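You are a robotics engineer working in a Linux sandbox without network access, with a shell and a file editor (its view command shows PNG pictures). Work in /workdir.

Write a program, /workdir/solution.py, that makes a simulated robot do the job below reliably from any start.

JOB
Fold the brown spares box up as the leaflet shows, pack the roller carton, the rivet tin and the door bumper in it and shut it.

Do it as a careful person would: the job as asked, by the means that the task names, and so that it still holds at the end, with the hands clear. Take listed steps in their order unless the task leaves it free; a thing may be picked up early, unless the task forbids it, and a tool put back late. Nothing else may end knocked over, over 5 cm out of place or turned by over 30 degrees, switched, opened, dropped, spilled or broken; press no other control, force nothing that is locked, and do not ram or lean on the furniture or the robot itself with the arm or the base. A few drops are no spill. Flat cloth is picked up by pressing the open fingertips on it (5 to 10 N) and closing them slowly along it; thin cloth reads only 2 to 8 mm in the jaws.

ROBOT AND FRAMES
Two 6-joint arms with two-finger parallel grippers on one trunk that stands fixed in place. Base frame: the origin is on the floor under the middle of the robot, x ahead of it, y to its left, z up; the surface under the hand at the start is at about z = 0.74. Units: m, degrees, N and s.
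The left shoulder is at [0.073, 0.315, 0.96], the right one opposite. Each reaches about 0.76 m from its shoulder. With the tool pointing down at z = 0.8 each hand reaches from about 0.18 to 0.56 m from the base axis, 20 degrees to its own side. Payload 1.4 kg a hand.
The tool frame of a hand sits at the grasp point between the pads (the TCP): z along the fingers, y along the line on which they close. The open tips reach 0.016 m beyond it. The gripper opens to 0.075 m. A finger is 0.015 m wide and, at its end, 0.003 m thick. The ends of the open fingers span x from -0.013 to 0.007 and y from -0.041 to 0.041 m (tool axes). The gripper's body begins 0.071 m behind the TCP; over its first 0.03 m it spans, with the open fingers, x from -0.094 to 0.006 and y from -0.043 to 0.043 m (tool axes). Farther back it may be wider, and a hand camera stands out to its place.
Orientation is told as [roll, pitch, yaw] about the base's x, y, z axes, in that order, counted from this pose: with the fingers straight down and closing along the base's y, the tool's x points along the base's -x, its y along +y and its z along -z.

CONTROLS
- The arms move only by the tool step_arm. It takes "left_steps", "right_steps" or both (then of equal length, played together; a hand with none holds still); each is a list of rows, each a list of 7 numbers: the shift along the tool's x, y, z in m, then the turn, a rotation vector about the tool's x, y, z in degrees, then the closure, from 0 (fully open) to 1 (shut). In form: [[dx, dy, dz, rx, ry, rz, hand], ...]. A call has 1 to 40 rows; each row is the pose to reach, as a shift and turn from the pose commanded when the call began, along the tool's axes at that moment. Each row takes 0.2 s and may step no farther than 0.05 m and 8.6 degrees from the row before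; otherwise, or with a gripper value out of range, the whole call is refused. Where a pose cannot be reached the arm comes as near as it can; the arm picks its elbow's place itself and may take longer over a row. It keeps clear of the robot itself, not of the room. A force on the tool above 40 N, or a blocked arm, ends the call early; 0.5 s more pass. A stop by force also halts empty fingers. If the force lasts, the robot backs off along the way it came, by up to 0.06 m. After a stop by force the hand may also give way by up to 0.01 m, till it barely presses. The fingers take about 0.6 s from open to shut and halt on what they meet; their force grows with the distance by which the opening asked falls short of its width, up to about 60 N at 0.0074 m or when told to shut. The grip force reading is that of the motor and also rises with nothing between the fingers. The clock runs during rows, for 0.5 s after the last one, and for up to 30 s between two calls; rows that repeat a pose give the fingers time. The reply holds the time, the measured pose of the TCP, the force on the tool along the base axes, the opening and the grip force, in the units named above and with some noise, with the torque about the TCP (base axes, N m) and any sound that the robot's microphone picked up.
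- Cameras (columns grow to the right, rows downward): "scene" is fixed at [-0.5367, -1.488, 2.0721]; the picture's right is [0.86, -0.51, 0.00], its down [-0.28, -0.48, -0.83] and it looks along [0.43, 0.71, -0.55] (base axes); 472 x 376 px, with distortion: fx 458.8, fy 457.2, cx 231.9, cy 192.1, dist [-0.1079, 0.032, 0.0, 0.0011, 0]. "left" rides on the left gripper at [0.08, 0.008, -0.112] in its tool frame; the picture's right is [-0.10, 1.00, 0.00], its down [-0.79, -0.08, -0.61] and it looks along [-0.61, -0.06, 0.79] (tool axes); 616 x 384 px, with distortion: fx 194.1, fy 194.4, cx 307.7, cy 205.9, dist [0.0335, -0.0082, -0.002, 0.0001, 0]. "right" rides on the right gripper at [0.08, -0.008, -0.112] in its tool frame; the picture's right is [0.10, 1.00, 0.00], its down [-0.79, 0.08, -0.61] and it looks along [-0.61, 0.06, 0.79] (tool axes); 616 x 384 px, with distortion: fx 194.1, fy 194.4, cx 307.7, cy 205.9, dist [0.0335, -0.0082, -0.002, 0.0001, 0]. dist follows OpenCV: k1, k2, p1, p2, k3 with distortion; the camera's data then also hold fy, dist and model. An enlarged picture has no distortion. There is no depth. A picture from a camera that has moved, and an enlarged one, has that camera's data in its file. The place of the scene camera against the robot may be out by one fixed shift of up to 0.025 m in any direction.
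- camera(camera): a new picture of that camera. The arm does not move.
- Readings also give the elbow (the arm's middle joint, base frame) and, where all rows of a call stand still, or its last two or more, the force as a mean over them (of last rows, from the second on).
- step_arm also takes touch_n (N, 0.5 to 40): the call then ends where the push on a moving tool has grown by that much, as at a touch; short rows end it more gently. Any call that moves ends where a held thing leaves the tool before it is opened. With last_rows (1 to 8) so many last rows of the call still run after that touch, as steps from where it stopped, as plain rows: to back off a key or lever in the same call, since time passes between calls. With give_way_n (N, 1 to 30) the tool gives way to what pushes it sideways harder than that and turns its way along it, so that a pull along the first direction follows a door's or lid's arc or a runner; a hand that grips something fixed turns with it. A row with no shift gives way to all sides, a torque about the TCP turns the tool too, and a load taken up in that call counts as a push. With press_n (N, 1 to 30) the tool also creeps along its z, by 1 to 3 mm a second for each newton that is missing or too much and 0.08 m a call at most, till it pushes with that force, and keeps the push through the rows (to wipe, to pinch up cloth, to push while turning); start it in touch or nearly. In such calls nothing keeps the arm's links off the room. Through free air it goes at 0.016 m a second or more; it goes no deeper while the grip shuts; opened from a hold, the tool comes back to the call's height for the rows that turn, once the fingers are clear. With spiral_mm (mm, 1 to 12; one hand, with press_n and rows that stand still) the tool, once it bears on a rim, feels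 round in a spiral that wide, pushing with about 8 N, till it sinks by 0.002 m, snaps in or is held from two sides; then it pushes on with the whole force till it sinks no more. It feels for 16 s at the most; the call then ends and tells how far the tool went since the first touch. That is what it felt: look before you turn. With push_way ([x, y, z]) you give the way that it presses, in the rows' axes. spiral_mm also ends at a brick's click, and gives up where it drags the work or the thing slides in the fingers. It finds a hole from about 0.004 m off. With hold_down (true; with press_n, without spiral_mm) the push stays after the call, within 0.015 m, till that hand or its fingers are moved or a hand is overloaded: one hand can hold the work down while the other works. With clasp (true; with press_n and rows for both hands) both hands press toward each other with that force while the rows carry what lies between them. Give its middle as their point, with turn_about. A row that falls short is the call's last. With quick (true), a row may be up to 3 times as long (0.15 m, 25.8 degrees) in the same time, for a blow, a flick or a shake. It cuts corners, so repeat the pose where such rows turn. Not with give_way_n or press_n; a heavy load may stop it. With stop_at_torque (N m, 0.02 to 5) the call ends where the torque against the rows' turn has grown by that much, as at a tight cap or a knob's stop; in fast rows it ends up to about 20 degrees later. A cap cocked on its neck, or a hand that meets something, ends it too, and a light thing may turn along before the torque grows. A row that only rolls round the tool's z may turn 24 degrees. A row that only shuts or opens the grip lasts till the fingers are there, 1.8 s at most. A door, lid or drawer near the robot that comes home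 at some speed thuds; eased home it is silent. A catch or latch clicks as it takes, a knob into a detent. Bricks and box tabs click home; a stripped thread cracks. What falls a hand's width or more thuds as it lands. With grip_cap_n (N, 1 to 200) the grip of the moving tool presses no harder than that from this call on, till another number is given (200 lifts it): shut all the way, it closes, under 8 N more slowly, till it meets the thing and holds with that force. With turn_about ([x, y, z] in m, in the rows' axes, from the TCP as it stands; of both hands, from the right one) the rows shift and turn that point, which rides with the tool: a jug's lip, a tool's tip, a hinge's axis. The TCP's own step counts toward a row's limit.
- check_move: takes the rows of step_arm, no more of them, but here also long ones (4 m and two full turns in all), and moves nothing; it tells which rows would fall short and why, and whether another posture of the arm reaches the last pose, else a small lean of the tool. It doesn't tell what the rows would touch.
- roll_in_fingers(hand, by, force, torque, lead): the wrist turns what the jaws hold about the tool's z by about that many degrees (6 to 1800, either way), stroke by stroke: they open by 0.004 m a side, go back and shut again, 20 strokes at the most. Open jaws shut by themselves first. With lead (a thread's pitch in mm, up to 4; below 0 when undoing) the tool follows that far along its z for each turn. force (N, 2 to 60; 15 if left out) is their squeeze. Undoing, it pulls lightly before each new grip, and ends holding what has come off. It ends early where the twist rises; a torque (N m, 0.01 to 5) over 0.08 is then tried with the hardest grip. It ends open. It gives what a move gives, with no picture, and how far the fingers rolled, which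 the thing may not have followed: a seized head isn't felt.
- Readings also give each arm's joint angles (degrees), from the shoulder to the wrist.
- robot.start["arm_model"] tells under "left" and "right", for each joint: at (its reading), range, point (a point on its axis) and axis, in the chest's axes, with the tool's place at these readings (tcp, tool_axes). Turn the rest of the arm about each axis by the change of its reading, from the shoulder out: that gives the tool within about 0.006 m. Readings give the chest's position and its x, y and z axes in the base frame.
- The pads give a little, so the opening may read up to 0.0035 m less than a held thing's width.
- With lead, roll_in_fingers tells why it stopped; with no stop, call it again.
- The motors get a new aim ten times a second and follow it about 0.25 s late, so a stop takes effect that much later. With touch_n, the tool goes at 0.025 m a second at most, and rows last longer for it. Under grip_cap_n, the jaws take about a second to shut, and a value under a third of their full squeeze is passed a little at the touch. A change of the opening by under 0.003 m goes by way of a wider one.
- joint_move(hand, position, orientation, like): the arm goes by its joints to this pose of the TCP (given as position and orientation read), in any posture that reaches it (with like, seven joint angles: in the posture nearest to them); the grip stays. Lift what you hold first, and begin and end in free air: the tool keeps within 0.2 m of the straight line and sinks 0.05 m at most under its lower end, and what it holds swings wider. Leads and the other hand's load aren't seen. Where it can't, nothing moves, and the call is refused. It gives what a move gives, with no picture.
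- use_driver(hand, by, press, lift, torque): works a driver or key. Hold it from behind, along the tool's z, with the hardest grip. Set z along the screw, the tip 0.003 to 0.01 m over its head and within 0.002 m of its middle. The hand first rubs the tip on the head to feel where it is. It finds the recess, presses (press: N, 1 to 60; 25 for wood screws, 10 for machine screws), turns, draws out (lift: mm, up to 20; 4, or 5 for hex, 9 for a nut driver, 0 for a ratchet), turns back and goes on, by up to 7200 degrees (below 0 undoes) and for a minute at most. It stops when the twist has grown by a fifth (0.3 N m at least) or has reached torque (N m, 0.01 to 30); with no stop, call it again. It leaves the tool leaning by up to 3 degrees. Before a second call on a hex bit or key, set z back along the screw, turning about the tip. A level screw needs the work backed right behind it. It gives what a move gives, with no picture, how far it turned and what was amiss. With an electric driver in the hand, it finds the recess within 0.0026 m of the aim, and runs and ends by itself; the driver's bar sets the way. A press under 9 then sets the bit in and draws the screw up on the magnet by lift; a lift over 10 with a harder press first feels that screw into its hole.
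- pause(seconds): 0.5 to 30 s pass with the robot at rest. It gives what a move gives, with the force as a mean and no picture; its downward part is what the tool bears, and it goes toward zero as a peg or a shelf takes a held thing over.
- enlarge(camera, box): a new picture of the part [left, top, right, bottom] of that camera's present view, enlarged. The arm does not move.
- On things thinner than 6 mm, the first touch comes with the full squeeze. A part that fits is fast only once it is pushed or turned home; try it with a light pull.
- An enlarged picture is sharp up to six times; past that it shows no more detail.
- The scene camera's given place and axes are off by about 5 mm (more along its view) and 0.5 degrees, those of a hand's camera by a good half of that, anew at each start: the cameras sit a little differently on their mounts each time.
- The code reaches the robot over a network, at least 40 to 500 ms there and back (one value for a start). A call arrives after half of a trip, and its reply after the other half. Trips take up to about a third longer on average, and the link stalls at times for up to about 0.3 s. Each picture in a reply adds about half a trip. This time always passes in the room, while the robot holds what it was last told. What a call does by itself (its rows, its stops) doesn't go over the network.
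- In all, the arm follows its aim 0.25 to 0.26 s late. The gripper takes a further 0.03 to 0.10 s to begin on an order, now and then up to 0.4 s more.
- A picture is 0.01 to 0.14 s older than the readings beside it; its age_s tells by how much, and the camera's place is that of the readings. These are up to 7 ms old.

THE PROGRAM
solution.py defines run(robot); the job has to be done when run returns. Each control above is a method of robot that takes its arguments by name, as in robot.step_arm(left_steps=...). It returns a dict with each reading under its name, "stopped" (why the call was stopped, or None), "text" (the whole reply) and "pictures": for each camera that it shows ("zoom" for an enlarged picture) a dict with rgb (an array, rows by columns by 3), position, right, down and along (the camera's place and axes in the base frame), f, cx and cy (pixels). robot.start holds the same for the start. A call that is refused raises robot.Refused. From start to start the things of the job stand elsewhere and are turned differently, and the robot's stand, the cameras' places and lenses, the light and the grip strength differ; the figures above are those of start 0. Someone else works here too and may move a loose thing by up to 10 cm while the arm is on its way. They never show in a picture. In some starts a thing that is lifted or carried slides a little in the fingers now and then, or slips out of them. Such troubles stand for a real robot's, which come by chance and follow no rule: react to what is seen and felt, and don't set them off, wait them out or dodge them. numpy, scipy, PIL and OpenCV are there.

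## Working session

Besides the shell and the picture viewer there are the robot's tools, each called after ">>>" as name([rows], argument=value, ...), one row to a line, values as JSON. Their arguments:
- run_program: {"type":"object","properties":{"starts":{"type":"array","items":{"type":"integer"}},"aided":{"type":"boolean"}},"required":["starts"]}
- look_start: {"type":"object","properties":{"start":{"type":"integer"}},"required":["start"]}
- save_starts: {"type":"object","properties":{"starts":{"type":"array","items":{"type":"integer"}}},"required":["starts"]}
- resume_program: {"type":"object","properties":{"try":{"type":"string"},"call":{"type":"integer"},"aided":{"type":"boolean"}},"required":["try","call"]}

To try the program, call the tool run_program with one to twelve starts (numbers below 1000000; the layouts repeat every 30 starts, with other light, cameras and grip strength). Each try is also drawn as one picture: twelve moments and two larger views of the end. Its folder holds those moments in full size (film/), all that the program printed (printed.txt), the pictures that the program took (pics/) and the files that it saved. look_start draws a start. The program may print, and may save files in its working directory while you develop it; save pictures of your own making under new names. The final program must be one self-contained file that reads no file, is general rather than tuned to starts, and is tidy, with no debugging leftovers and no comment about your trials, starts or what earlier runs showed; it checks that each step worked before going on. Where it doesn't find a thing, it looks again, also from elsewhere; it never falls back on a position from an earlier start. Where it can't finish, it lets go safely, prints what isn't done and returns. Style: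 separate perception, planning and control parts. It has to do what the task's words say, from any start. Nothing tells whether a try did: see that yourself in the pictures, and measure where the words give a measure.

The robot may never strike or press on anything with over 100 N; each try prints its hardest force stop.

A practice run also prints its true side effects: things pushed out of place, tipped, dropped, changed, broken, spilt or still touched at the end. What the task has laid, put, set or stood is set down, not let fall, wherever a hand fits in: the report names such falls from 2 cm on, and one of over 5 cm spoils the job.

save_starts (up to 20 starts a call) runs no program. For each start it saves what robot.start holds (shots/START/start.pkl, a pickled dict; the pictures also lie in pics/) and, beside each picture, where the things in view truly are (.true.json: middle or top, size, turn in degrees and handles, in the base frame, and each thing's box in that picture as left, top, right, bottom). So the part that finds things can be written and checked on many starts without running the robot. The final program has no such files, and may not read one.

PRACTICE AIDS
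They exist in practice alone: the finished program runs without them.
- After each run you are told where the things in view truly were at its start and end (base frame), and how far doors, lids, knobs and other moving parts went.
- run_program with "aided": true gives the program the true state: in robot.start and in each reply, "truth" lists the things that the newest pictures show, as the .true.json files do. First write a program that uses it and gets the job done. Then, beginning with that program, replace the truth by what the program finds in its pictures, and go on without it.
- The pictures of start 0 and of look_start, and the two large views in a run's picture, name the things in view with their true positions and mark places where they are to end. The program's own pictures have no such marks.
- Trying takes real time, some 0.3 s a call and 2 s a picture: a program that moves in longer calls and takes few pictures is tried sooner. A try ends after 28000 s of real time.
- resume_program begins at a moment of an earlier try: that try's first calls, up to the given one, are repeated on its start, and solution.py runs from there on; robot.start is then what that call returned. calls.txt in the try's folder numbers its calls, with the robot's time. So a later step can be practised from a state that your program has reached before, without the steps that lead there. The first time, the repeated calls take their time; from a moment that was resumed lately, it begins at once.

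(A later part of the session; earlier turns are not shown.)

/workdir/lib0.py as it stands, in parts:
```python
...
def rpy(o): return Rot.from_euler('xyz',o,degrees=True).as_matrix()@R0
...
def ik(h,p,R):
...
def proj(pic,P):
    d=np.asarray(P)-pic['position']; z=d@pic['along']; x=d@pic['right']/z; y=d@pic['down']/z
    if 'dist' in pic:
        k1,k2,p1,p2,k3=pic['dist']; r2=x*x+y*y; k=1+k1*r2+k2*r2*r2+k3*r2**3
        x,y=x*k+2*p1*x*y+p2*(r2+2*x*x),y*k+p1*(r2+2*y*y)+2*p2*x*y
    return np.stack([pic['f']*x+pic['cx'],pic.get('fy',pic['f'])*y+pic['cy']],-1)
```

>>> run_program(starts=[7,24], aided=true)

```text
start 7: the program ran to its end; ended at 172 s after 91 calls; force stops 0; side effects: none; picture: runs/007_start7/film.png
truly, at the start (base frame, m): brown spares box middle [0.452, 0.001, 0.741], turned 173.0 degrees; roller carton middle [0.432, 0.239, 0.751], turned 137.0 degrees; brown spares box inside top [0.452, -0.001, 0.743], turned 173.0 degrees; rivet tin middle [0.436, 0.351, 0.75], turned -103.0 degrees; door bumper middle [0.469, -0.365, 0.75], turned -42.0 degrees; brown spares box right back ear middle [0.323, -0.087, 0.741], turned to 0.0 degrees (shut 90.0, open 0.0); brown spares box right front ear middle [0.348, 0.117, 0.741], turned to -0.0 degrees (shut 90.0, open 0.0); brown spares box right lid wing middle [0.321, -0.189, 0.741], turned to 0.0 degrees (shut 90.0, open 0.0); brown spares box back wall middle [0.44, -0.102, 0.741], turned to -0.0 degrees (shut 90.0, open 0.0); brown spares box right side middle [0.335, 0.015, 0.741], turned to 0.0 degrees (shut 90.0, open 0.0); brown spares box lid middle [0.428, -0.199, 0.741], turned to 0.0 degrees (shut 90.0, open 0.0); brown spares box front wall middle [0.465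, 0.103, 0.741], turned to -0.0 degrees (shut 90.0, open 0.0); brown spares box wall top middle [0.469, 0.133, 0.741], turned to -0.0 degrees (shut 90.0, open 0.0); brown spares box inner wall middle [0.472, 0.162, 0.741], turned to -0.0 degrees (shut 90.0, open 0.0); brown spares box lid flap middle [0.416, -0.292, 0.741], turned to 0.0 degrees (shut 90.0, open 0.0); brown spares box left back ear middle [0.557, -0.115, 0.741], turned to 0.0 degrees (shut 90.0, open 0.0)
truly, at the end (base frame, m): brown spares box middle [0.452, 0.001, 0.741], turned 173.0 degrees; roller carton middle [0.432, 0.239, 0.751], turned 137.0 degrees; brown spares box inside top [0.452, -0.001, 0.743], turned 173.0 degrees; rivet tin middle [0.436, 0.351, 0.75], turned -103.0 degrees; door bumper middle [0.469, -0.365, 0.75], turned -42.0 degrees; brown spares box right lid wing middle [0.321, -0.189, 0.741], turned to 0.0 degrees (shut 90.0, open 0.0); brown spares box right back ear middle [0.323, -0.087, 0.741], turned to 0.0 degrees (shut 90.0, open 0.0); brown spares box lid middle [0.428, -0.199, 0.741], turned to 0.0 degrees (shut 90.0, open 0.0); brown spares box lid flap middle [0.416, -0.292, 0.741], turned to 0.0 degrees (shut 90.0, open 0.0); brown spares box right side middle [0.335, 0.015, 0.741], turned to 0.0 degrees (shut 90.0, open 0.0); brown spares box back wall middle [0.44, -0.102, 0.741], turned to -0.0 degrees (shut 90.0, open 0.0); grey care caddy middle [0.455, 0.591, 0.756], turned -90.0 degrees; brown spares box right front ear middle [0.348, 0.117, 0.741], turned to -0.0 degrees (shut 90.0, open 0.0); brown spares box left lid wing middle [0.534, -0.215, 0.741], turned to 0.0 degrees (shut 90.0, open 0.0); brown spares box inner wall middle [0.472, 0.162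, 0.741], turned to -0.0 degrees (shut 90.0, open 0.0); brown spares box wall top middle [0.469, 0.133, 0.741], turned to -0.0 degrees (shut 90.0, open 0.0)
truly, parts that move: brown spares box right back ear turns from 90 (shut) to 0 (open) degrees: 0 at the start, 0 to 0 on the way, 0 at the end; brown spares box right front ear turns from 90 (shut) to 0 (open) degrees: -0 at the start, -0 to -0 on the way, -0 at the end; brown spares box right lid wing turns from 90 (shut) to 0 (open) degrees: 0 at the start, 0 to 0 on the way, 0 at the end; brown spares box back wall turns from 90 (shut) to 0 (open) degrees: -0 at the start, -0 to -0 on the way, -0 at the end; brown spares box right side turns from 90 (shut) to 0 (open) degrees: 0 at the start, 0 to 0 on the way, 0 at the end; brown spares box lid turns from 90 (shut) to 0 (open) degrees: 0 at the start, 0 to 0 on the way, 0 at the end; brown spares box front wall turns from 90 (shut) to 0 (open) degrees: -0 at the start, -0 to -0 on the way, -0 at the end; brown spares box wall top turns from 90 (shut) to 0 (open) degrees: -0 at the start, -0 to -0 on the way, -0 at the end

start 24: the program ran to its end; ended at 154 s after 91 calls; force stops 0; side effects: none; picture: runs/007_start24/film.png
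truly, at the start (base frame, m): brown spares box middle [0.443, 0.001, 0.741], turned -176.0 degrees; roller carton middle [0.434, 0.289, 0.751], turned -118.0 degrees; brown spares box inside top [0.443, 0.0, 0.743], turned -176.0 degrees; rivet tin middle [0.554, 0.323, 0.75], turned -109.0 degrees; door bumper middle [0.408, -0.417, 0.75], turned 85.0 degrees; brown spares box right front ear middle [0.319, 0.096, 0.741], turned to -0.0 degrees (shut 90.0, open 0.0); brown spares box wall top middle [0.435, 0.134, 0.741], turned to -0.0 degrees (shut 90.0, open 0.0); brown spares box inner wall middle [0.433, 0.164, 0.741], turned to -0.0 degrees (shut 90.0, open 0.0); brown spares box front wall middle [0.437, 0.104, 0.741], turned to -0.0 degrees (shut 90.0, open 0.0); brown spares box right side middle [0.325, -0.006, 0.741], turned to 0.0 degrees (shut 90.0, open 0.0); brown spares box right back ear middle [0.332, -0.109, 0.741], turned to 0.0 degrees (shut 90.0, open 0.0); brown spares box right lid wing middle [0.35, -0.21, 0.741], turned to 0.0 degrees (shut 90.0, open 0.0); brown spares box back wall middle [0.45, -0.102, 0.741], turned to -0.0 degrees (shut 90.0, open 0.0); brown spares box left front ear middle [0.554, 0.111, 0.741], turned to -0.0 degrees (shut 90.0, open 0.0); brown spares box lid middle [0.457, -0.2, 0.741], turned to 0.0 degrees (shut 90.0, open 0.0); brown spares box left side middle [0.561, 0.009, 0.741], turned to 0.0 degrees (shut 90.0, open 0.0)
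truly, at the end (base frame, m): brown spares box middle [0.443, 0.001, 0.741], turned -176.0 degrees; roller carton middle [0.434, 0.289, 0.751], turned -118.0 degrees; brown spares box inside top [0.443, 0.0, 0.743], turned -176.0 degrees; rivet tin middle [0.554, 0.323, 0.75], turned -109.0 degrees; door bumper middle [0.408, -0.417, 0.75], turned 85.0 degrees; strike plunger middle [0.375, -0.645, 0.745], turned -87.0 degrees; brown spares box lid flap middle [0.463, -0.293, 0.741], turned to 0.0 degrees (shut 90.0, open 0.0); drive hub middle [0.378, -0.695, 0.748], turned -95.0 degrees; brown spares box right lid wing middle [0.35, -0.21, 0.741], turned to 0.0 degrees (shut 90.0, open 0.0); brown spares box inner wall middle [0.433, 0.164, 0.741], turned to -0.0 degrees (shut 90.0, open 0.0); lock hook middle [0.368, -0.759, 0.748], turned -86.0 degrees; grey care caddy middle [0.455, 0.641, 0.756], turned -90.0 degrees; brown spares box lid middle [0.457, -0.2, 0.741], turned to 0.0 degrees (shut 90.0, open 0.0); brown spares box wall top middle [0.435, 0.134, 0.741], turned to -0.0 degrees (shut 90.0, open 0.0); brown spares box right front ear middle [0.319, 0.096, 0.741], turned to -0.0 degrees (shut 90.0, open 0.0); brown spares box front wall middle [0.437, 0.104, 0.741], turned to -0.0 degrees (shut 90.0, open 0.0)
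truly, parts that move: brown spares box right front ear turns from 90 (shut) to 0 (open) degrees: -0 at the start, -0 to -0 on the way, -0 at the end; brown spares box wall top turns from 90 (shut) to 0 (open) degrees: -0 at the start, -0 to -0 on the way, -0 at the end; brown spares box inner wall turns from 90 (shut) to 0 (open) degrees: -0 at the start, -0 to -0 on the way, -0 at the end; brown spares box front wall turns from 90 (shut) to 0 (open) degrees: -0 at the start, -0 to -0 on the way, -0 at the end; brown spares box right side turns from 90 (shut) to 0 (open) degrees: 0 at the start, 0 to 0 on the way, 0 at the end; brown spares box right back ear turns from 90 (shut) to 0 (open) degrees: 0 at the start, 0 to 0 on the way, 0 at the end; brown spares box right lid wing turns from 90 (shut) to 0 (open) degrees: 0 at the start, 0 to 0 on the way, 0 at the end; brown spares box back wall turns from 90 (shut) to 0 (open) degrees: -0 at the start, -0 to -0 on the way, -0 at the end
```

```bash
cd /workdir; ls -la --time-style=full-iso runs/*/L.pkl
```

```text
-rw-r--r-- 1 agent agent  5719906 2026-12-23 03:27:21.339800540 +0000 runs/005_start7/L.pkl
-rw-r--r-- 1 agent agent  7505380 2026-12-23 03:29:02.479795998 +0000 runs/006_start9/L.pkl
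-rw-r--r-- 1 agent agent 33430200 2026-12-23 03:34:37.831780937 +0000 runs/007_start24/L.pkl
-rw-r--r-- 1 agent agent 33430417 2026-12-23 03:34:48.555780456 +0000 runs/007_start7/L.pkl
```

```bash
mkdir -p /workdir/src && cd /workdir && cat > src/a_geometry.py <<'E'
import cv2
import numpy as np
from scipy.spatial.transform import Rotation

# ======================================================================================
# Geometry: poses are 4 x 4 matrices, lengths in m, angles in degrees
# ======================================================================================

MM = 0.001
X, Y, Z = np.eye(3)
DOWN = np.diag([-1.0, 1.0, -1.0])
HANDS = ("left", "right")
TABLE_Z = 0.74


def unit(v):
    v = np.asarray(v, float)
    return v / np.maximum(np.linalg.norm(v, axis=-1, keepdims=True), 1e-12)


def mm(*values):
    return np.array(values, float) * MM


def sin(degrees):
    return np.sin(np.radians(degrees))


def cos(degrees):
    return np.cos(np.radians(degrees))


def wrap(degrees, period=360.0):
    return (degrees + period / 2) % period - period / 2


def rot(vector):
    """Rotation matrix of a rotation vector in degrees."""
    return cv2.Rodrigues(np.radians(np.asarray(vector, float)))[0]


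def rotvec(matrix):
    return Rotation.from_matrix(matrix[:3, :3]).as_rotvec(degrees=True)


def pose(position=(0, 0, 0), rotation=np.eye(3)):
    out = np.eye(4)
    out[:3, :3], out[:3, 3] = rotation, position
    return out


def inverse(frame):
    return pose(-frame[:3, :3].T @ frame[:3, 3], frame[:3, :3].T)


def apply(frame, points):
    return np.asarray(points) @ frame[:3, :3].T + frame[:3, 3]


def about(point, vector):
    """The motion that turns by a rotation vector about a point."""
    turn = rot(vector)
    return pose(point - turn @ point, turn)


def blend(a, b, share):
    turn = rot(rotvec(inverse(a) @ b) * share)
    return pose(a[:3, 3] + (b[:3, 3] - a[:3, 3]) * share, a[:3, :3] @ turn)


def heading(vector):
    return np.degrees(np.arctan2(vector[1], vector[0]))


# ======================================================================================
# Model of the box. Its frame lies on the table under the middle of the floor panel,
# y towards the lid, z up. Outlines are those of the flat blank, in mm.
# ======================================================================================

BOARD = 2.8 * MM


class Panel:
    """A rigid piece of the blank that hangs on its parent by a crease."""

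    def __init__(self, parent, pivot, outward, outline):
        self.parent = parent
        self.pivot = np.append(mm(*pivot), BOARD / 2)
        self.outward = np.asarray(outward, float)
        self.axis = np.cross(self.outward, Z)
        self.outline = np.array(outline, float) * MM
        if cv2.contourArea(self.outline.astype(np.float32), oriented=True) < 0:
            self.outline = self.outline[::-1]


def _blank():
    def both(half):
        return half + [(-x, y) for x, y in reversed(half)]

    def mirrored(points, sx, sy=1):
        return [(sx * x, sy * y) for x, y in points]

    side = [(91.5, -73), (144, -73), (144, 73), (91.5, 73)]
    ear = [(94.6, 73), (142.4, 73), (142.4, 113.5), (132.5, 133), (94.6, 133)]
    wing = [(87, 136), (95, 137.5), (106, 144), (116, 157), (124, 170), (132, 186),
            (132, 249.5), (87, 267.5)]
    inner = [(88.3, -136.3), (85.5, -186), (68, -186), (67, -189), (35, -189), (34, -186)]
    panels = {
        "floor": Panel(None, (0, 0), Y, both([(91.5, -76.5), (91.5, 76.5)])),
        "front": Panel("floor", (0, -76.5), -Y, both([(91, -76.5), (93, -84), (93, -129)])),
        "top": Panel("front", (0, -129), -Y, both([(88.5, -129), (88.3, -136.3)])),
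        "inner": Panel("top", (0, -136.3), -Y, both(inner)),
        "back": Panel("floor", (0, 76.5), Y, both([(91.5, 76.5), (91.5, 130)])),
        "lid": Panel("back", (0, 130), Y, both([(87, 130), (87, 273)])),
        "flap": Panel("lid", (0, 273), Y, both([(83, 273), (71, 318)])),
    }
    for tag, s in (("+", 1), ("-", -1)):
        panels["side" + tag] = Panel("floor", (s * 91.5, 0), s * X, mirrored(side, s))
        panels["front ear" + tag] = Panel("side" + tag, (s * 118.5, -73), -Y, mirrored(ear, s, -1))
        panels["back ear" + tag] = Panel("side" + tag, (s * 118.5, 73), Y, mirrored(ear, s))
        panels["wing" + tag] = Panel("lid", (s * 87, 201.5), s * X, mirrored(wing, s))
    return panels


PANELS = _blank()
CREASES = [name for name, panel in PANELS.items() if panel.parent]


def fold(angles):
    """For each panel, the motion that takes it from the flat blank to these crease angles."""
    frames = {"floor": np.eye(4)}
    for name in CREASES:
        panel = PANELS[name]
        frames[name] = frames[panel.parent] @ about(panel.pivot, panel.axis * angles.get(name, 0.0))
    return frames


def inside_outline(outline, points):
    x, y = points[:, :1], points[:, 1:2]
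    (x0, y0), (x1, y1) = outline.T, np.roll(outline, -1, 0).T
    crossing = x0 + (y - y0) * (x1 - x0) / np.where(y1 == y0, 1.0, y1 - y0)
    return (((y0 > y) != (y1 > y)) & (x < crossing)).sum(1) % 2 == 1


def first_hit(frames, eye, targets):
    """Where the rays from the eye first meet the board: 1 is at the target, inf is nowhere."""
    nearest = np.full(len(targets), np.inf)
    for name, panel in PANELS.items():
        back = inverse(frames[name])
        start = apply(back, eye)
        ways = apply(back, targets) - start
        share = (BOARD / 2 - start[2]) / np.where(ways[:, 2] == 0, 1e-12, ways[:, 2])
        hit = (share > 0) & inside_outline(panel.outline, start + ways * share[:, None])
        nearest = np.where(hit, np.minimum(nearest, share), nearest)
    return nearest
E
cat > /tmp/v.py <<'E'
import sys,pickle
sys.path[:0]=['/workdir','/workdir/src']
from a_geometry import *
from lib0 import proj
L=pickle.load(open('runs/007_start7/L.pkl','rb'))
T={t['name'][17:]:t for t in L[0][1]['truth'] if t['name'].startswith('brown')}
ey=unit(np.array(T['lid flap']['pivot'])-T['inner wall']['pivot'])
B=pose([*T['']['centre'][:2],.74],np.array([np.cross(ey,Z),ey,Z]).T)
ims=[]
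for l in L[1::5]:
    pic=l[2];im=pic['rgb'].copy()
    for p in PANELS.values():
        uv=proj(pic,apply(B,np.c_[p.outline,np.full(len(p.outline),BOARD)]))
        cv2.polylines(im,[uv.clip(-2000,2000).round().astype('i4')],True,(255,0,0))
    ims.append(im)
cv2.imwrite('/tmp/m.png',np.vstack([np.hstack(ims[i:i+3]) for i in(0,3,6)])[...,::-1])
E
python3 /tmp/v.py
```

```text
(no output)
```

View /tmp/m.png

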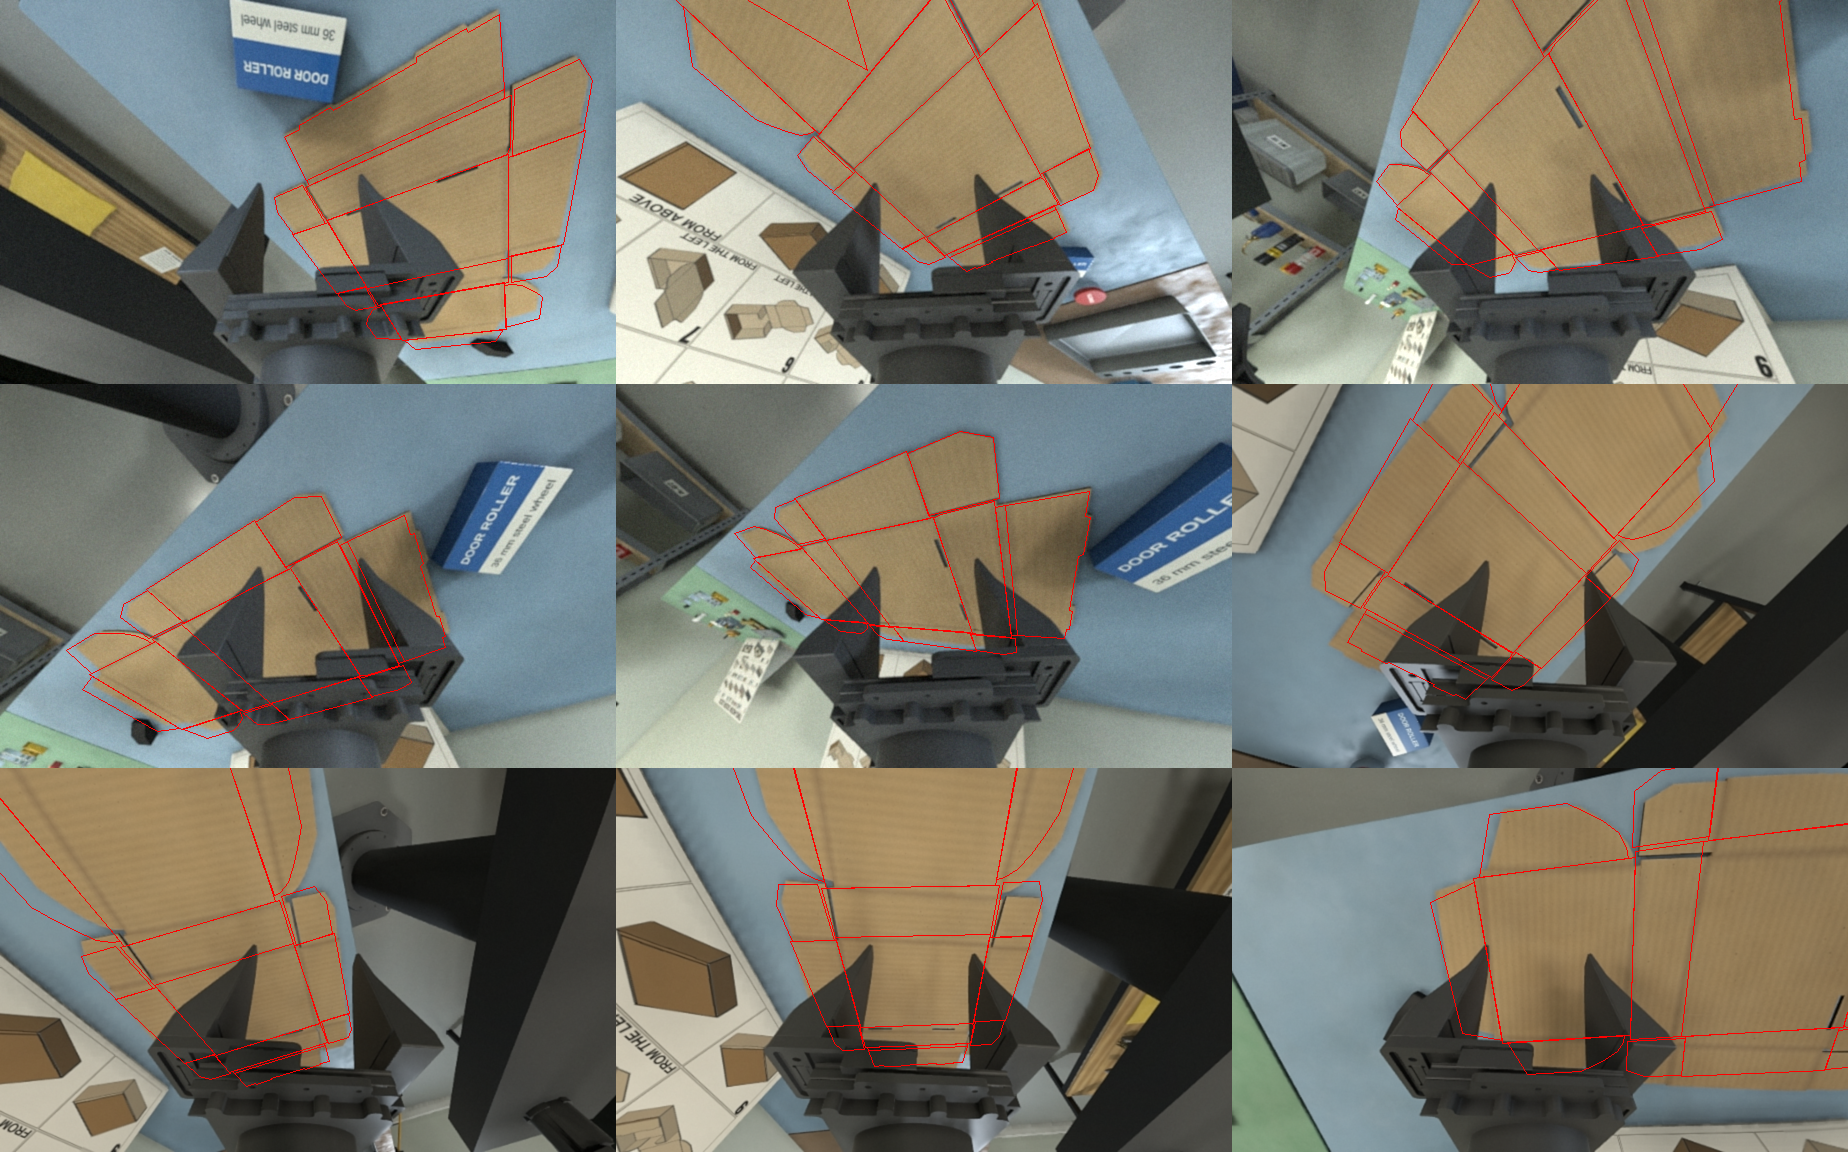

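```bash
cd /workdir && cat > calib0.py <<'E'
import sys,pickle
sys.path[:0]=['/workdir','/workdir/src']
from a_geometry import *
from lib0 import proj,rpy
from scipy.optimize import least_squares
np.set_printoptions(precision=2,suppress=True,linewidth=160)
def true_box(truth):
    T={t['name'][17:]:t for t in truth if t['name'].startswith('brown')}
    ref={'':(0,0),'lid flap':(0,273),'inner wall':(0,-136.3),'wall top':(0,-129),'front wall':(0,-76.5),'back wall':(0,76.5),'lid':(0,130),'right side':(91.5,0),'left side':(-91.5,0),'right lid wing':(87,201.5),'left lid wing':(-87,201.5),'right front ear':(118.7,-73),'left front ear':(-118.7,-73),'right back ear':(118.7,73),'left back ear':(-118.7,73)}
    a=np.array([complex(*ref[k])/1000 for k in T if k in ref]);b=np.array([complex(*T[k].get('pivot',T[k].get('centre'))[:2]) for k in T if k in ref])
    w=((b-b.mean())*np.conj(a-a.mean())).sum();w/=abs(w);c=b.mean()-w*a.mean()
    return pose([c.real,c.imag,.74],rot(Z*np.degrees(np.angle(w))))
PT=[];NR=[]
for n,p in PANELS.items():
    for a,b in zip(p.outline,np.roll(p.outline,-1,0)):
        l=np.linalg.norm(b-a);t=(b-a)/l;nn=np.array([t[1],-t[0]])
        for s in np.arange(.004,l-.003,.005):
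            q=a+t*s
            if not any(inside_outline(o.outline,np.array([q+nn*.001,q+nn*.005,q+nn*.009])).any() for o in PANELS.values()):
                PT.append([*q,BOARD]);NR.append([*nn,0])
PT=np.array(PT);NR=np.array(NR)
def campose(pic): 
    U,_,V=np.linalg.svd(np.array([pic['right'],pic['down'],pic['along']]).T); return pose(pic['position'],U@V)
def withpose(pic,C): return dict(pic,position=C[:3,3],right=C[:3,0],down=C[:3,1],along=C[:3,2])
def fit(pic,B):
    C0=campose(pic);im=cv2.GaussianBlur(pic['rgb'].astype('f4'),(0,0),.7)
    card=np.clip(((im[...,0]-im[...,2])/(im.sum(2)+30)-.04)/.08,0,1);lin=im[...,0]-im[...,2];lum=im.mean(2)
    x=np.zeros(6)
    for rng in(25,14,8,4,3):
        C=C0@pose(x[:3]*MM,rot(x[3:]));pc=withpose(pic,C)
        P=apply(B,PT);N=NR@B[:3,:3].T
        P[:,2]-=(((C[:3,3]-P)*N).sum(1)>0)*BOARD*.3
        d=apply(inverse(C),P);ok=(d[:,2]>.02)&(np.hypot(d[:,0],d[:,1])<1.9*d[:,2]);P=P[ok];N=N[ok]
        u=proj(pc,P);t=unit(proj(pc,P+np.cross(Z,N)*MM)-u);n=np.c_[t[:,1],-t[:,0]];n*=np.sign(((proj(pc,P+N*MM)-u)*n).sum(1))[:,None]
        s=np.arange(-rng-3,rng+3.01,.5);g=(u[:,None]+n[:,None]*s[:,None]).astype('f4')
        S=lambda I:cv2.remap(I,g[...,0],g[...,1],cv2.INTER_LINEAR,borderMode=cv2.BORDER_REPLICATE)
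        c=S(card);l=S(lin);lu=S(lum)
        sc=(c[:,:-12]-c[:,12:]>.5)*(l[:,4:-8]-l[:,8:-4])*(lu[:,12:]>.55*lu[:,:-12]);k=sc.argmax(1).clip(1,sc.shape[1]-2);i=np.arange(len(k))
        a,b,cc=sc[i,k-1],sc[i,k],sc[i,k+1];off=s[k+6]+.25*(a-cc)/np.minimum(a-2*b+cc,-1e-3)
        ok=(b>8)&(a>0)&(cc>0)&(b>=a)&(b>=cc)&(u>4).all(1)&(u<[612,380]).all(1)
        tgt=(u+n*off[:,None])[ok];P=P[ok];n=n[ok]
        f=lambda x:np.r_[((proj(withpose(pic,C0@pose(x[:3]*MM,rot(x[3:]))),P)-tgt)*n).sum(1),x[:3]/40,x[3:]/15]
        r=least_squares(f,x,loss='cauchy',f_scale=max(.5,rng/6));x=r.x
    return C0@pose(x[:3]*MM,rot(x[3:])),len(P),np.median(abs(r.fun)),r.jac.T@r.jac
if __name__=='__main__':
  for run in sys.argv[1:]:
    L=pickle.load(open(f'runs/{run}/L.pkl','rb'));B=true_box(L[0][1]['truth']);out=[]
    for h,r,pic,p,R in L[1:]:
        C,n,e,H=fit(pic,B);Tr=pose(r[h+'_position'],rpy(r[h+'_orientation']));Xc=inverse(Tr)@campose(pic);Tt=C@inverse(Xc)
        if run==sys.argv[1] and len(out)%2==0:print(h[0],n,round(e,2),'true-read',(Tt-Tr)[:3,3].round(4)*1000,rotvec(Tt@inverse(Tr)).round(1),'read-cmd',(Tr[:3,3]-p).round(4)*1000,rotvec(Tr[:3,:3]@R.T).round(1),r[h+'_wrist_force'])
        out.append((h,{k:v for k,v in r.items() if k!='truth'},C,H,Xc,e,pose(p,R)))
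    pickle.dump(out,open(f'runs/{run}/fit.pkl','wb'))
E
python3 calib0.py 007_start7 007_start24
```

```text
l 208 0.13 true-read [-1.9 -0.9  1.7] [-1.1 -0.4 -0.2] read-cmd [-3.   2.8  0.7] [-0.3  0.6  0.7] [-4.6, 3.1, -0.1]
l 141 0.1 true-read [ 4.1 -0.7 -1.2] [-0.9 -1.5 -0.2] read-cmd [2.6 1.3 2.2] [-0.1 -0.8 -0.4] [-8.6, 6.4, 0.8]
l 155 0.09 true-read [-2.3 -1.   0.5] [-1.1 -0.4 -0.7] read-cmd [-0.6  2.3  0.9] [-0.1 -0.5  0.1] [-7.7, 5.0, -1.5]
l 177 0.17 true-read [-0.6 -2.3 -4.4] [-1.3 -0.7 -0. ] read-cmd [-2.4  0.9 -5.2] [0.5 1.  0.8] [7.2, -7.7, -1.7]
l 185 0.17 true-read [ 0.8 -1.6 -1.4] [-0.9 -0.8 -0.7] read-cmd [-3.9 -0.3  4.6] [-0.6  0.2 -0.4] [-8.4, 9.1, -0.6]
l 179 0.15 true-read [-0.6 -1.3  0.5] [-1.  -1.5 -0.6] read-cmd [ 0.2 -0.2  5.9] [ 0.  -0.9 -0.8] [1.6, -0.5, 0.5]
l 124 0.12 true-read [-3.3  2.  -1.4] [-0.3 -0.  -0.8] read-cmd [-0.2  1.8 -3.6] [ 0.6  1.  -0.4] [3.6, -6.6, -2.7]
l 143 0.13 true-read [ 1.4  1.4 -0.2] [-1.2 -0.8 -0.2] read-cmd [-0.4  2.8  2.9] [ 0.2 -0.5  0.6] [-12.2, 8.8, -1.4]
l 183 0.13 true-read [-2.4 -2.7 -1.5] [-1.2 -0.6 -0.4] read-cmd [-0.   1.2 -3.5] [-0.1  0.9  0.8] [5.0, -3.3, -1.5]
l 139 0.1 true-read [ 1.1 -0.9 -1.3] [-1.3 -1.  -0.2] read-cmd [-2.4  0.8  1.3] [-0.1 -0.8  0.4] [-2.2, 1.1, 0.1]
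l 206 0.14 true-read [-1.7 -0.   2.1] [-0.7 -1.5 -0.8] read-cmd [-2.   3.5 -6.3] [ 1.1  0.7 -0.5] [4.6, -2.1, -0.9]
r 147 0.14 true-read [-2.  -2.5 -6.1] [-3.9  0.   3.5] read-cmd [-6.4 -0.7  0.4] [0.3 0.3 0.4] [-0.1, -0.5, 0.7]
r 143 0.15 true-read [ 7.5 -4.7  2. ] [-1.5  0.8  4.5] read-cmd [ 2.8 -2.3  3.8] [ 0.  -0.8  0.2] [-0.1, -1.2, -0.8]
r 227 0.1 true-read [ 0.6 -1.6 -3.1] [-2.5 -0.3  4.4] read-cmd [ 1.2  0.7 -4.1] [-0.6  0.6  0.7] [6.1, 2.2, 0.4]
r 183 0.19 true-read [ 4.6 -0.6  0.6] [-4.   1.   4.4] read-cmd [-1.5  0.5 -2.4] [-0.   0.8 -0.1] [4.7, 6.0, -0.7]
r 139 0.13 true-read [ 7.7 -2.2  0.3] [-2.   0.3  4.9] read-cmd [-1.5  1.   1.4] [ 0.1 -0.7 -0. ] [-7.9, -4.6, -0.8]
r 98 0.11 true-read [ 7.8 -4.7  2.6] [-4.2  1.5  4. ] read-cmd [-0.9 -0.  -3.1] [-0.2  0.9 -0.4] [4.0, 3.5, -0.2]
r 202 0.15 true-read [ 1.9 -1.6 -2.7] [-2.7 -0.   4.7] read-cmd [0.7 0.6 2.7] [-0.2 -0.7  0.8] [-9.9, -5.3, -2.2]
r 230 0.16 true-read [ 2.5 -2.3 -2. ] [-2.7  0.4  4.8] read-cmd [-1.6 -2.1 -4.1] [-1.   1.   0.6] [4.5, 2.9, -1.1]
r 202 0.16 true-read [4.5 1.  1.1] [-4.9  1.7  3.9] read-cmd [-2.  -1.6 -4.2] [-0.6  0.8 -0.1] [-0.2, -0.2, -0.1]
r 133 0.18 true-read [2.1 0.5 1.6] [-0.4  0.9  4.9] read-cmd [ 0.9 -1.2  1.5] [-0.2 -0.9  0.7] [-7.7, -0.9, 0.3]
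r 65 0.07 true-read [-4.7  3.1 -2.1] [-3.3  1.9  3.9] read-cmd [  90.7 -153.9    1.6] [ -6.8 -12.2 -59.4] [2.5, -0.3, 0.5]
```

```bash
cd /workdir && cat > calib1.py <<'E'
from calib0 import *
RT0=np.array([[0,0,1.],[0,1,0],[-1,0,0]])
def gen(h,q):
    s=-1 if h=='left' else 1
    return np.array([s*q[0],q[1],q[3],q[4],-s*(q[5]-90),s*q[6]])
def chain(h,a):
    T=pose([.06,.3 if h=='left' else -.3,.96]);F=[]
    for off,ax,an in zip([(0,0,0),(.02,0,0),(0,0,.264),(.245,0,.06),(.074,0,0),(0,0,0)],[Z,Y,Y,Y,Z,X],a-[0,0,90,0,0,0]):
        T=T@pose(off,rot(ax*an));F.append((T[:3,3],T[:3,:3]@ax))
    return T@pose([.1663,0,-.044],RT0),F
def grav(h,a):
    T,F=chain(h,a)
    ms=[(1,1.47,(F[1][0]+F[2][0])/2),(2,.98,(F[2][0]+F[3][0])/2),(3,.47,F[4][0]),(4,.4,F[4][0]),(5,.7,apply(T,[-.044,0,-.09]))]
    return np.array([sum(np.cross(c-F[j][0],-Z*9.81*m)@F[j][1] for k,m,c in ms if k>=j) for j in range(6)])
from lib0 import ik
for run in sys.argv[1:]:
  D=pickle.load(open(f'runs/{run}/fit.pkl','rb'))
  for h in HANDS:
    d=[x for x in D if x[0]==h and x[5]<.3]
    Tr=[pose(x[1][h+'_position'],rpy(x[1][h+'_orientation'])) for x in d]
    A=[ik(h,T[:3,3],T[:3,:3]) for T in Tr];G=[grav(h,a) for a in A]
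    E=[np.clip(ik(h,x[6][:3,3],x[6][:3,:3])-a,-1,1) for x,a in zip(d,A)]
    if h=='left': print('fk check',(chain(h,gen(h,d[0][1][h+'_joint angles']))[0]-Tr[0])[:3,3]*1000,'\ncmd-read',np.abs(E).mean(0),np.mean(E,0))
    for use in ([0],[0,1],[0,1,2],[0,1,3],[0,1,4],[0,1,2,4],[0,1,2,5]):
        def res(x,full=False):
            v=np.zeros((6,6));v[use]=x[6:].reshape(-1,6);o=[]
            for k,a,g,e in zip(d,A,G,E):
                T=pose(v[5,:3]*MM,rot(v[5,3:]))@chain(h,a+v[0]+v[1]*g*.1+v[2]*np.tanh(g/.05)+v[3]*np.sign(e)+v[4]*(a-[0,30,90,50,0,0])/100)[0]
                Tt=k[2]@inverse(k[4]@pose(x[:3]*MM,rot(x[3:6])))
                o.append(np.r_[(Tt-T)[:3,3]*1000,rotvec(Tt@inverse(T))*3])
            return np.array(o) if full else np.r_[np.ravel(o),x[:3]/6,x[3:6]/.6,x[6:]/4]
        r=least_squares(res,np.zeros(6+6*len(use)),loss='soft_l1')
        print(run,h,use,'rms',res(r.x,True).std(0))
        if use in([0,1,2],[0,1,2,4]):print(r.x.reshape(-1,6))
E
python3 calib1.py 007_start7 007_start24
```

```text
fk check [-0.04  0.45 -0.09] 
cmd-read [0.19 0.77 0.55 0.45 0.49 0.45] [-0.01  0.04 -0.09 -0.08  0.04 -0.13]
007_start7 left [0] rms [1.24 1.52 1.04 0.84 0.8  0.74]
007_start7 left [0, 1] rms [0.93 1.48 1.06 0.72 0.76 0.74]
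007_start7 left [0, 1, 2] rms [0.93 1.48 1.05 0.73 0.77 0.73]
[[-1.54  1.79 -2.4  -0.38 -0.03  0.03]
 [ 0.02 -0.64  0.4  -2.16 -0.21  0.63]
 [-0.    0.5   2.48  3.12  0.05  0.  ]
 [-0.   -0.64  0.4   0.06  0.06  0.  ]]
007_start7 left [0, 1, 3] rms [0.81 1.26 1.04 0.67 0.73 0.6 ]
007_start7 left [0, 1, 4] rms [0.77 0.91 1.12 0.81 0.72 0.71]
007_start7 left [0, 1, 2, 4] rms [0.77 0.91 1.1  0.81 0.74 0.71]
[[-1.78  3.64 -4.63 -0.42 -0.06  0.02]
 [-0.43  0.03  0.89 -2.73 -0.18  0.63]
 [ 0.   -0.54  0.94  1.46  0.06 -0.  ]
 [-0.    0.03  0.89  0.07 -0.01 -0.  ]
 [-1.23 -0.54 -1.61 -0.66 -0.54 -0.1 ]]
007_start7 left [0, 1, 2, 5] rms [0.77 1.1  0.53 0.41 0.69 0.59]
007_start7 right [0] rms [5.19 2.98 4.11 1.59 2.74 0.83]
007_start7 right [0, 1] rms [4.43 2.82 4.56 1.55 2.84 0.76]
007_start7 right [0, 1, 2] rms [4.15 2.9  4.48 1.58 2.73 0.73]
[[ 0.43  1.28 -0.13  0.25  0.05 -0.01]
 [ 0.28  1.28 -1.78  2.43 -1.92 -4.22]
 [-0.   -0.73  2.28  0.76 -1.36  0.  ]
 [-0.    1.28 -1.78  0.41  0.03  0.  ]]
007_start7 right [0, 1, 3] rms [4.26 2.57 3.98 1.53 2.75 0.74]
007_start7 right [0, 1, 4] rms [4.05 2.28 3.73 1.56 2.82 1.11]
007_start7 right [0, 1, 2, 4] rms [3.75 2.22 3.8  1.46 2.65 1.1 ]
[[ 0.2   2.51 -1.62 -0.07  0.16  0.06]
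 [ 1.4   2.29 -3.31  1.99 -2.2  -4.1 ]
 [-0.   -2.8   9.02  1.63 -0.07 -0.  ]
 [ 0.    2.29 -3.31  0.24  0.1   0.  ]
 [-3.32  5.    3.05  2.87  0.9   0.51]]
007_start7 right [0, 1, 2, 5] rms [4.98 1.97 4.12 1.23 2.3  0.6 ]
fk check [-0.05  0.22  0.01] 
cmd-read [0.24 0.82 0.51 0.46 0.55 0.38] [-0.02  0.   -0.1  -0.13  0.   -0.06]
007_start24 left [0] rms [1.3  1.76 1.12 0.45 0.8  0.72]
007_start24 left [0, 1] rms [0.83 1.8  1.04 0.52 0.57 0.72]
007_start24 left [0, 1, 2] rms [0.82 1.81 1.03 0.52 0.6  0.72]
[[-1.54  0.21  4.13 -0.22  0.11  0.16]
 [ 0.7   0.4  -0.54  0.2  -0.71  0.97]
 [-0.   -0.29  1.98  4.01 -0.7   0.  ]
 [ 0.    0.4  -0.54  0.11  0.06  0.  ]]
007_start24 left [0, 1, 3] rms [0.72 1.45 1.04 0.48 0.49 0.33]
007_start24 left [0, 1, 4] rms [0.74 1.15 1.03 0.49 0.58 0.79]
007_start24 left [0, 1, 2, 4] rms [0.73 1.17 1.02 0.49 0.59 0.78]
[[-1.64  2.17  1.51 -0.26  0.11  0.15]
 [-0.    0.94 -0.29 -0.37 -0.7   0.97]
 [-0.   -1.1   1.55  2.23  0.01 -0.  ]
 [ 0.    0.94 -0.29  0.06  0.06 -0.  ]
 [-1.91 -0.02 -0.75 -0.41 -0.11 -0.1 ]]
007_start24 left [0, 1, 2, 5] rms [0.62 1.23 0.55 0.39 0.51 0.59]
007_start24 right [0] rms [1.17 1.16 1.2  0.73 0.75 0.84]
007_start24 right [0, 1] rms [1.12 1.09 0.92 0.72 0.78 0.84]
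007_start24 right [0, 1, 2] rms [1.05 1.12 0.9  0.76 0.73 0.81]
[[ 1.34  5.78  3.45  0.05  0.06  0.01]
 [ 0.87 -0.85  0.82 -1.68 -1.4  -0.02]
 [-0.    1.21 -1.17  1.08 -0.06  0.  ]
 [-0.   -0.85  0.82  0.2   0.07  0.  ]]
007_start24 right [0, 1, 3] rms [0.6  0.69 0.88 0.82 0.66 0.53]
007_start24 right [0, 1, 4] rms [1.13 1.15 0.87 0.73 0.69 0.77]
007_start24 right [0, 1, 2, 4] rms [1.03 1.15 0.84 0.75 0.7  0.75]
[[ 1.51  6.78  2.64  0.06  0.06 -0.  ]
 [ 1.05 -0.53  1.09 -1.93 -1.41 -0.02]
 [-0.    0.61 -1.87 -0.01 -0.08 -0.  ]
 [-0.   -0.53  1.09  0.21  0.08  0.  ]
 [-0.65 -0.4  -0.99 -0.66  0.05  0.14]]
007_start24 right [0, 1, 2, 5] rms [0.93 0.76 0.57 0.32 0.58 0.57]
```

```bash
cd /workdir && cat > /tmp/c2.py <<'E'
import sys;sys.path.insert(0,'/workdir');sys.argv=sys.argv[:1]
from calib1 import *
for run in ('007_start7','007_start24'):
  D=pickle.load(open(f'runs/{run}/fit.pkl','rb'))
  for h in HANDS:
    E=[];TA=[]
    for x in D:
        if x[0]!=h: continue
        r=x[1];T=pose(r[h+'_position'],rpy(r[h+'_orientation']));a=ik(h,T[:3,3],T[:3,:3]);e=ik(h,x[6][:3,3],x[6][:3,:3])-a
        if abs(e).max()>3: print('far',e,a,r['stopped'],[l for l in r['text'].split('\n') if ':' not in l or len(l)>90]);continue
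        _,F=chain(h,a)
        tau=np.array([np.cross(ax,T[:3,3]-p)@r[h+'_wrist_force']+ax@r[h+'_ft_torque'] for p,ax in F])
        E.append(e);TA.append(tau)
    E=np.array(E);TA=np.array(TA)
    print(run,h,'kp',-(TA*np.radians(E)).sum(0)/(np.radians(E)**2).sum(0),'corr',np.array([np.corrcoef(E[:,j],TA[:,j])[0,1] for j in range(6)]))
    print('   +',np.array([np.median(E[E[:,j]>0,j]) for j in range(6)]),' -',np.array([np.median(E[E[:,j]<0,j]) for j in range(6)]))
print(E[:10])
E
python3 /tmp/c2.py
```

```text
007_start7 left kp [  43.52  -41.68   93.29 -101.34    8.29   13.92] corr [-0.28  0.76 -0.62  0.58 -0.34 -0.35]
   + [0.23 0.85 0.31 0.3  0.54 0.45]  - [-0.13 -0.9  -0.68 -0.47 -0.41 -0.53]
far [ 14.19 -10.92  21.16  -4.54 -15.67 -45.52] [14.   63.66 56.9  86.19  0.15  3.66] None ['right hand out of reach, approached as far as the arm can: row 5 (row 5: joint 4 at its end (1 is at the shoulder); short by 0.004 m and 8.0 degrees)']
far [ 12.49   4.02  -8.    12.21  22.83 -42.4 ] [  7.24  37.85  91.64  30.53 -14.53 109.78] None []
far [ 19.66 -30.83  57.32  -7.6   13.31 -41.53] [20.59 77.72 17.69 73.89  5.12 35.75] None []
007_start7 right kp [ 43.86 -26.71  94.6  -88.     5.14   2.04] corr [-0.39  0.6  -0.61  0.71 -0.29 -0.13]
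   + [0.16 0.62 0.51 0.67 0.45 0.42]  - [-0.24 -0.92 -0.78 -0.46 -0.44 -0.36]
007_start24 left kp [ 77.84 -20.91  77.81 -66.08  -1.06   9.47] corr [-0.64  0.5  -0.51  0.44  0.06 -0.32]
   + [0.19 0.72 0.49 0.41 0.53 0.38]  - [-0.37 -0.93 -0.53 -0.46 -0.55 -0.36]
007_start24 right kp [ 50.07 -37.05 148.46 -88.35   2.19  -2.73] corr [-0.4   0.64 -0.81  0.77 -0.08  0.14]
   + [0.21 0.81 0.53 0.61 0.4  0.5 ]  - [-0.25 -0.85 -0.82 -0.61 -0.36 -0.4 ]
[[ 0.17  0.78 -0.12 -0.99 -0.44  0.41]
 [ 0.09 -0.9   0.35 -0.33 -0.35 -0.35]
 [ 0.31  1.12 -1.29  0.99  0.36  0.6 ]
 [ 0.2   0.43  0.88 -0.95 -0.56 -0.48]
 [-0.07 -1.15  0.62 -0.55  0.26  0.5 ]
 [ 0.21  1.15 -1.31  1.02 -0.42 -0.28]
 [-0.43 -0.64  0.53 -0.63 -0.18 -0.7 ]
 [ 0.21  0.83 -0.82  0.51 -0.3   0.37]
 [-0.34  1.09 -0.95  0.71  0.63 -0.45]
 [-0.3  -1.09  0.96 -0.94  0.51  0.68]]
```

```bash
cd /workdir && cat > /tmp/c2.py <<'E'
import sys;sys.path.insert(0,'/workdir');sys.argv=sys.argv[:1]
from calib1 import *
for run in ('007_start24',):
  D=pickle.load(open(f'runs/{run}/fit.pkl','rb'))
  for h in HANDS[:1]:
    d=[x for x in D if x[0]==h]
    for x0,x in zip(d,d[1:]):
        r=x[1];T=pose(r[h+'_position'],rpy(r[h+'_orientation']));a=ik(h,T[:3,3],T[:3,:3]);c=ik(h,x[6][:3,3],x[6][:3,:3]);e=c-a
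        P=blend(x0[6],x[6],.97);v=c-ik(h,P[:3,3],P[:3,:3])
        _,F=chain(h,a)
        tau=np.array([np.cross(ax,T[:3,3]-p)@r[h+'_wrist_force']+ax@r[h+'_ft_torque'] for p,ax in F])
        print(v.round(1),e*np.sign(v),-tau*np.sign(v),grav(h,a)[1:4].round(1))
E
python3 /tmp/c2.py
```

```text
[ 0.1 -0.4  0.5 -0.5 -0.1 -2.6] [0.26 1.1  0.57 0.75 0.39 0.31] [ 0.21  0.14  1.17 -1.17 -0.01  0.05] [9.1 4.6 0.1]
[-0.   0.2 -0.1  0.5 -0.6 -1.9] [0.43 1.01 0.56 0.35 0.41 0.53] [ 0.09 -0.02  0.21 -0.16  0.17  0.07] [10.3  4.2 -0.6]
[ 0.3 -1.8  2.2 -1.8 -0.7  4.2] [0.22 0.84 0.24 0.22 0.6  0.38] [ 0.91 -0.39  1.92 -1.27 -0.32 -0.09] [6.5 4.9 0.3]
[-0.   0.5 -0.8  0.8 -0.3  1. ] [-0.    0.95  1.04  0.72  0.54  0.5 ] [ 0.25 -1.01  2.71 -1.77 -0.02  0.38] [8.  4.9 0. ]
[-0.2  0.2  0.1 -0.2  0.2 -5.3] [-0.01  0.85  0.13  0.37  0.39  0.59] [-0.04  0.76  0.57 -0.18  0.14  0.01] [11.9  5.2  0.1]
[-0.7 -1.3  2.5 -1.1  0.7  3.1] [ 0.33  0.59 -0.25  0.17  0.53  0.19] [-0.15 -0.28  2.64 -2.35 -0.1  -0.24] [10.5  4.2 -0.5]
[ 0.7 -0.1 -0.2 -0.1 -0.4 -1.2] [ 0.16 -0.59  0.91 -0.29  0.76  0.24] [0.44 1.32 2.57 1.87 0.14 0.14] [11.1  4.8 -0.3]
[-0.7  0.6 -0.7  0.2  0.3 -1. ] [-0.07  0.81  0.81 -0.05  0.85  0.32] [-0.42 -1.57  3.49 -2.8  -0.02  0.37] [11.5  4.8 -0.2]
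[ 0.5 -1.1  1.7 -1.8  0.3  3.4] [0.39 1.38 0.55 0.53 0.29 0.67] [ 1.3  -0.62  2.08 -1.62  0.3  -0.22] [11.1  5.1  0.1]
[ 0.3 -0.1  1.1 -1.1 -1.4 -1.3] [ 0.35 -0.56  0.42  0.44  0.59  0.1 ] [ 0.73 -0.04 -0.84  1.07 -0.13 -0.04] [12.3  5.  -0.1]
[-0.2 -0.6  1.1 -1.1  0.4  1.8] [0.32 1.19 0.62 0.76 0.36 0.42] [-0.2  -0.81  2.88 -2.52  0.15 -0.39] [11.9  5.3  0.3]
[-0.7 -0.2  0.6 -0.1  0.6 -0.7] [-0.    1.22  0.62  0.75  0.7   0.05] [ 0.24 -0.14  0.71 -0.44  0.    0.13] [9.2 4.5 0.3]
[ 1.4  0.1 -0.1  0.8 -0.9 -1.1] [0.07 0.64 0.58 0.62 0.49 0.53] [ 0.27  0.03  0.29 -0.19  0.04  0.07] [ 9.5  4.4 -0.5]
[-0.2  0.7 -1.1  0.1 -0.2  2.8] [0.47 1.72 2.31 1.07 0.43 0.27] [ 0.56  0.18 -0.12  0.02  0.24  0.07] [12.3  4.9 -0.2]
[ 0.3 -0.4  1.  -0.4  0.3 -2.2] [ 0.21  0.96 -0.12  0.2   0.51  0.36] [ 0.23  0.61 -0.98  0.51  0.19  0.04] [10.4  4.3 -0.2]
[-0.4 -1.   1.  -0.2  0.4  1.5] [0.42 0.87 0.29 0.47 0.73 0.11] [ 0.04 -0.4   1.71 -1.14 -0.19 -0.16] [ 7.4  4.3 -0.2]
[-0.4  1.2 -2.2  1.   0.4 -1.6] [0.18 0.63 0.14 0.09 0.63 0.13] [ 1.26 -1.03  3.12 -2.61 -0.2   0.19] [11.   5.1 -0. ]
[ 0.5  0.7 -0.6  0.8 -0.7  1.5] [0.32 0.61 0.44 0.47 0.61 0.68] [ 0.49 -0.51  1.34 -1.   -0.15  0.22] [10.9  4.4 -0.4]
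[-0.1 -0.   0.1 -0.3  0.1 -0.8] [0.42 0.86 1.09 0.98 0.64 0.44] [ 0.21 -0.22  0.87 -0.71 -0.05  0.11] [11.   4.6 -0.1]
[ 0.6 -0.3  0.6 -0.7 -0.3 -0.6] [0.14 0.91 0.03 0.18 0.65 0.58] [-0.5  -0.43  2.04 -1.45  0.3   0.08] [9.3 4.6 0.3]
[ 0.1  0.5 -0.8  0.3 -0.  -1.4] [0.27 0.89 0.45 0.06 0.55 0.67] [ 1.4  -1.14  2.9  -2.03 -0.24  0.34] [11.4  5.   0.2]
```

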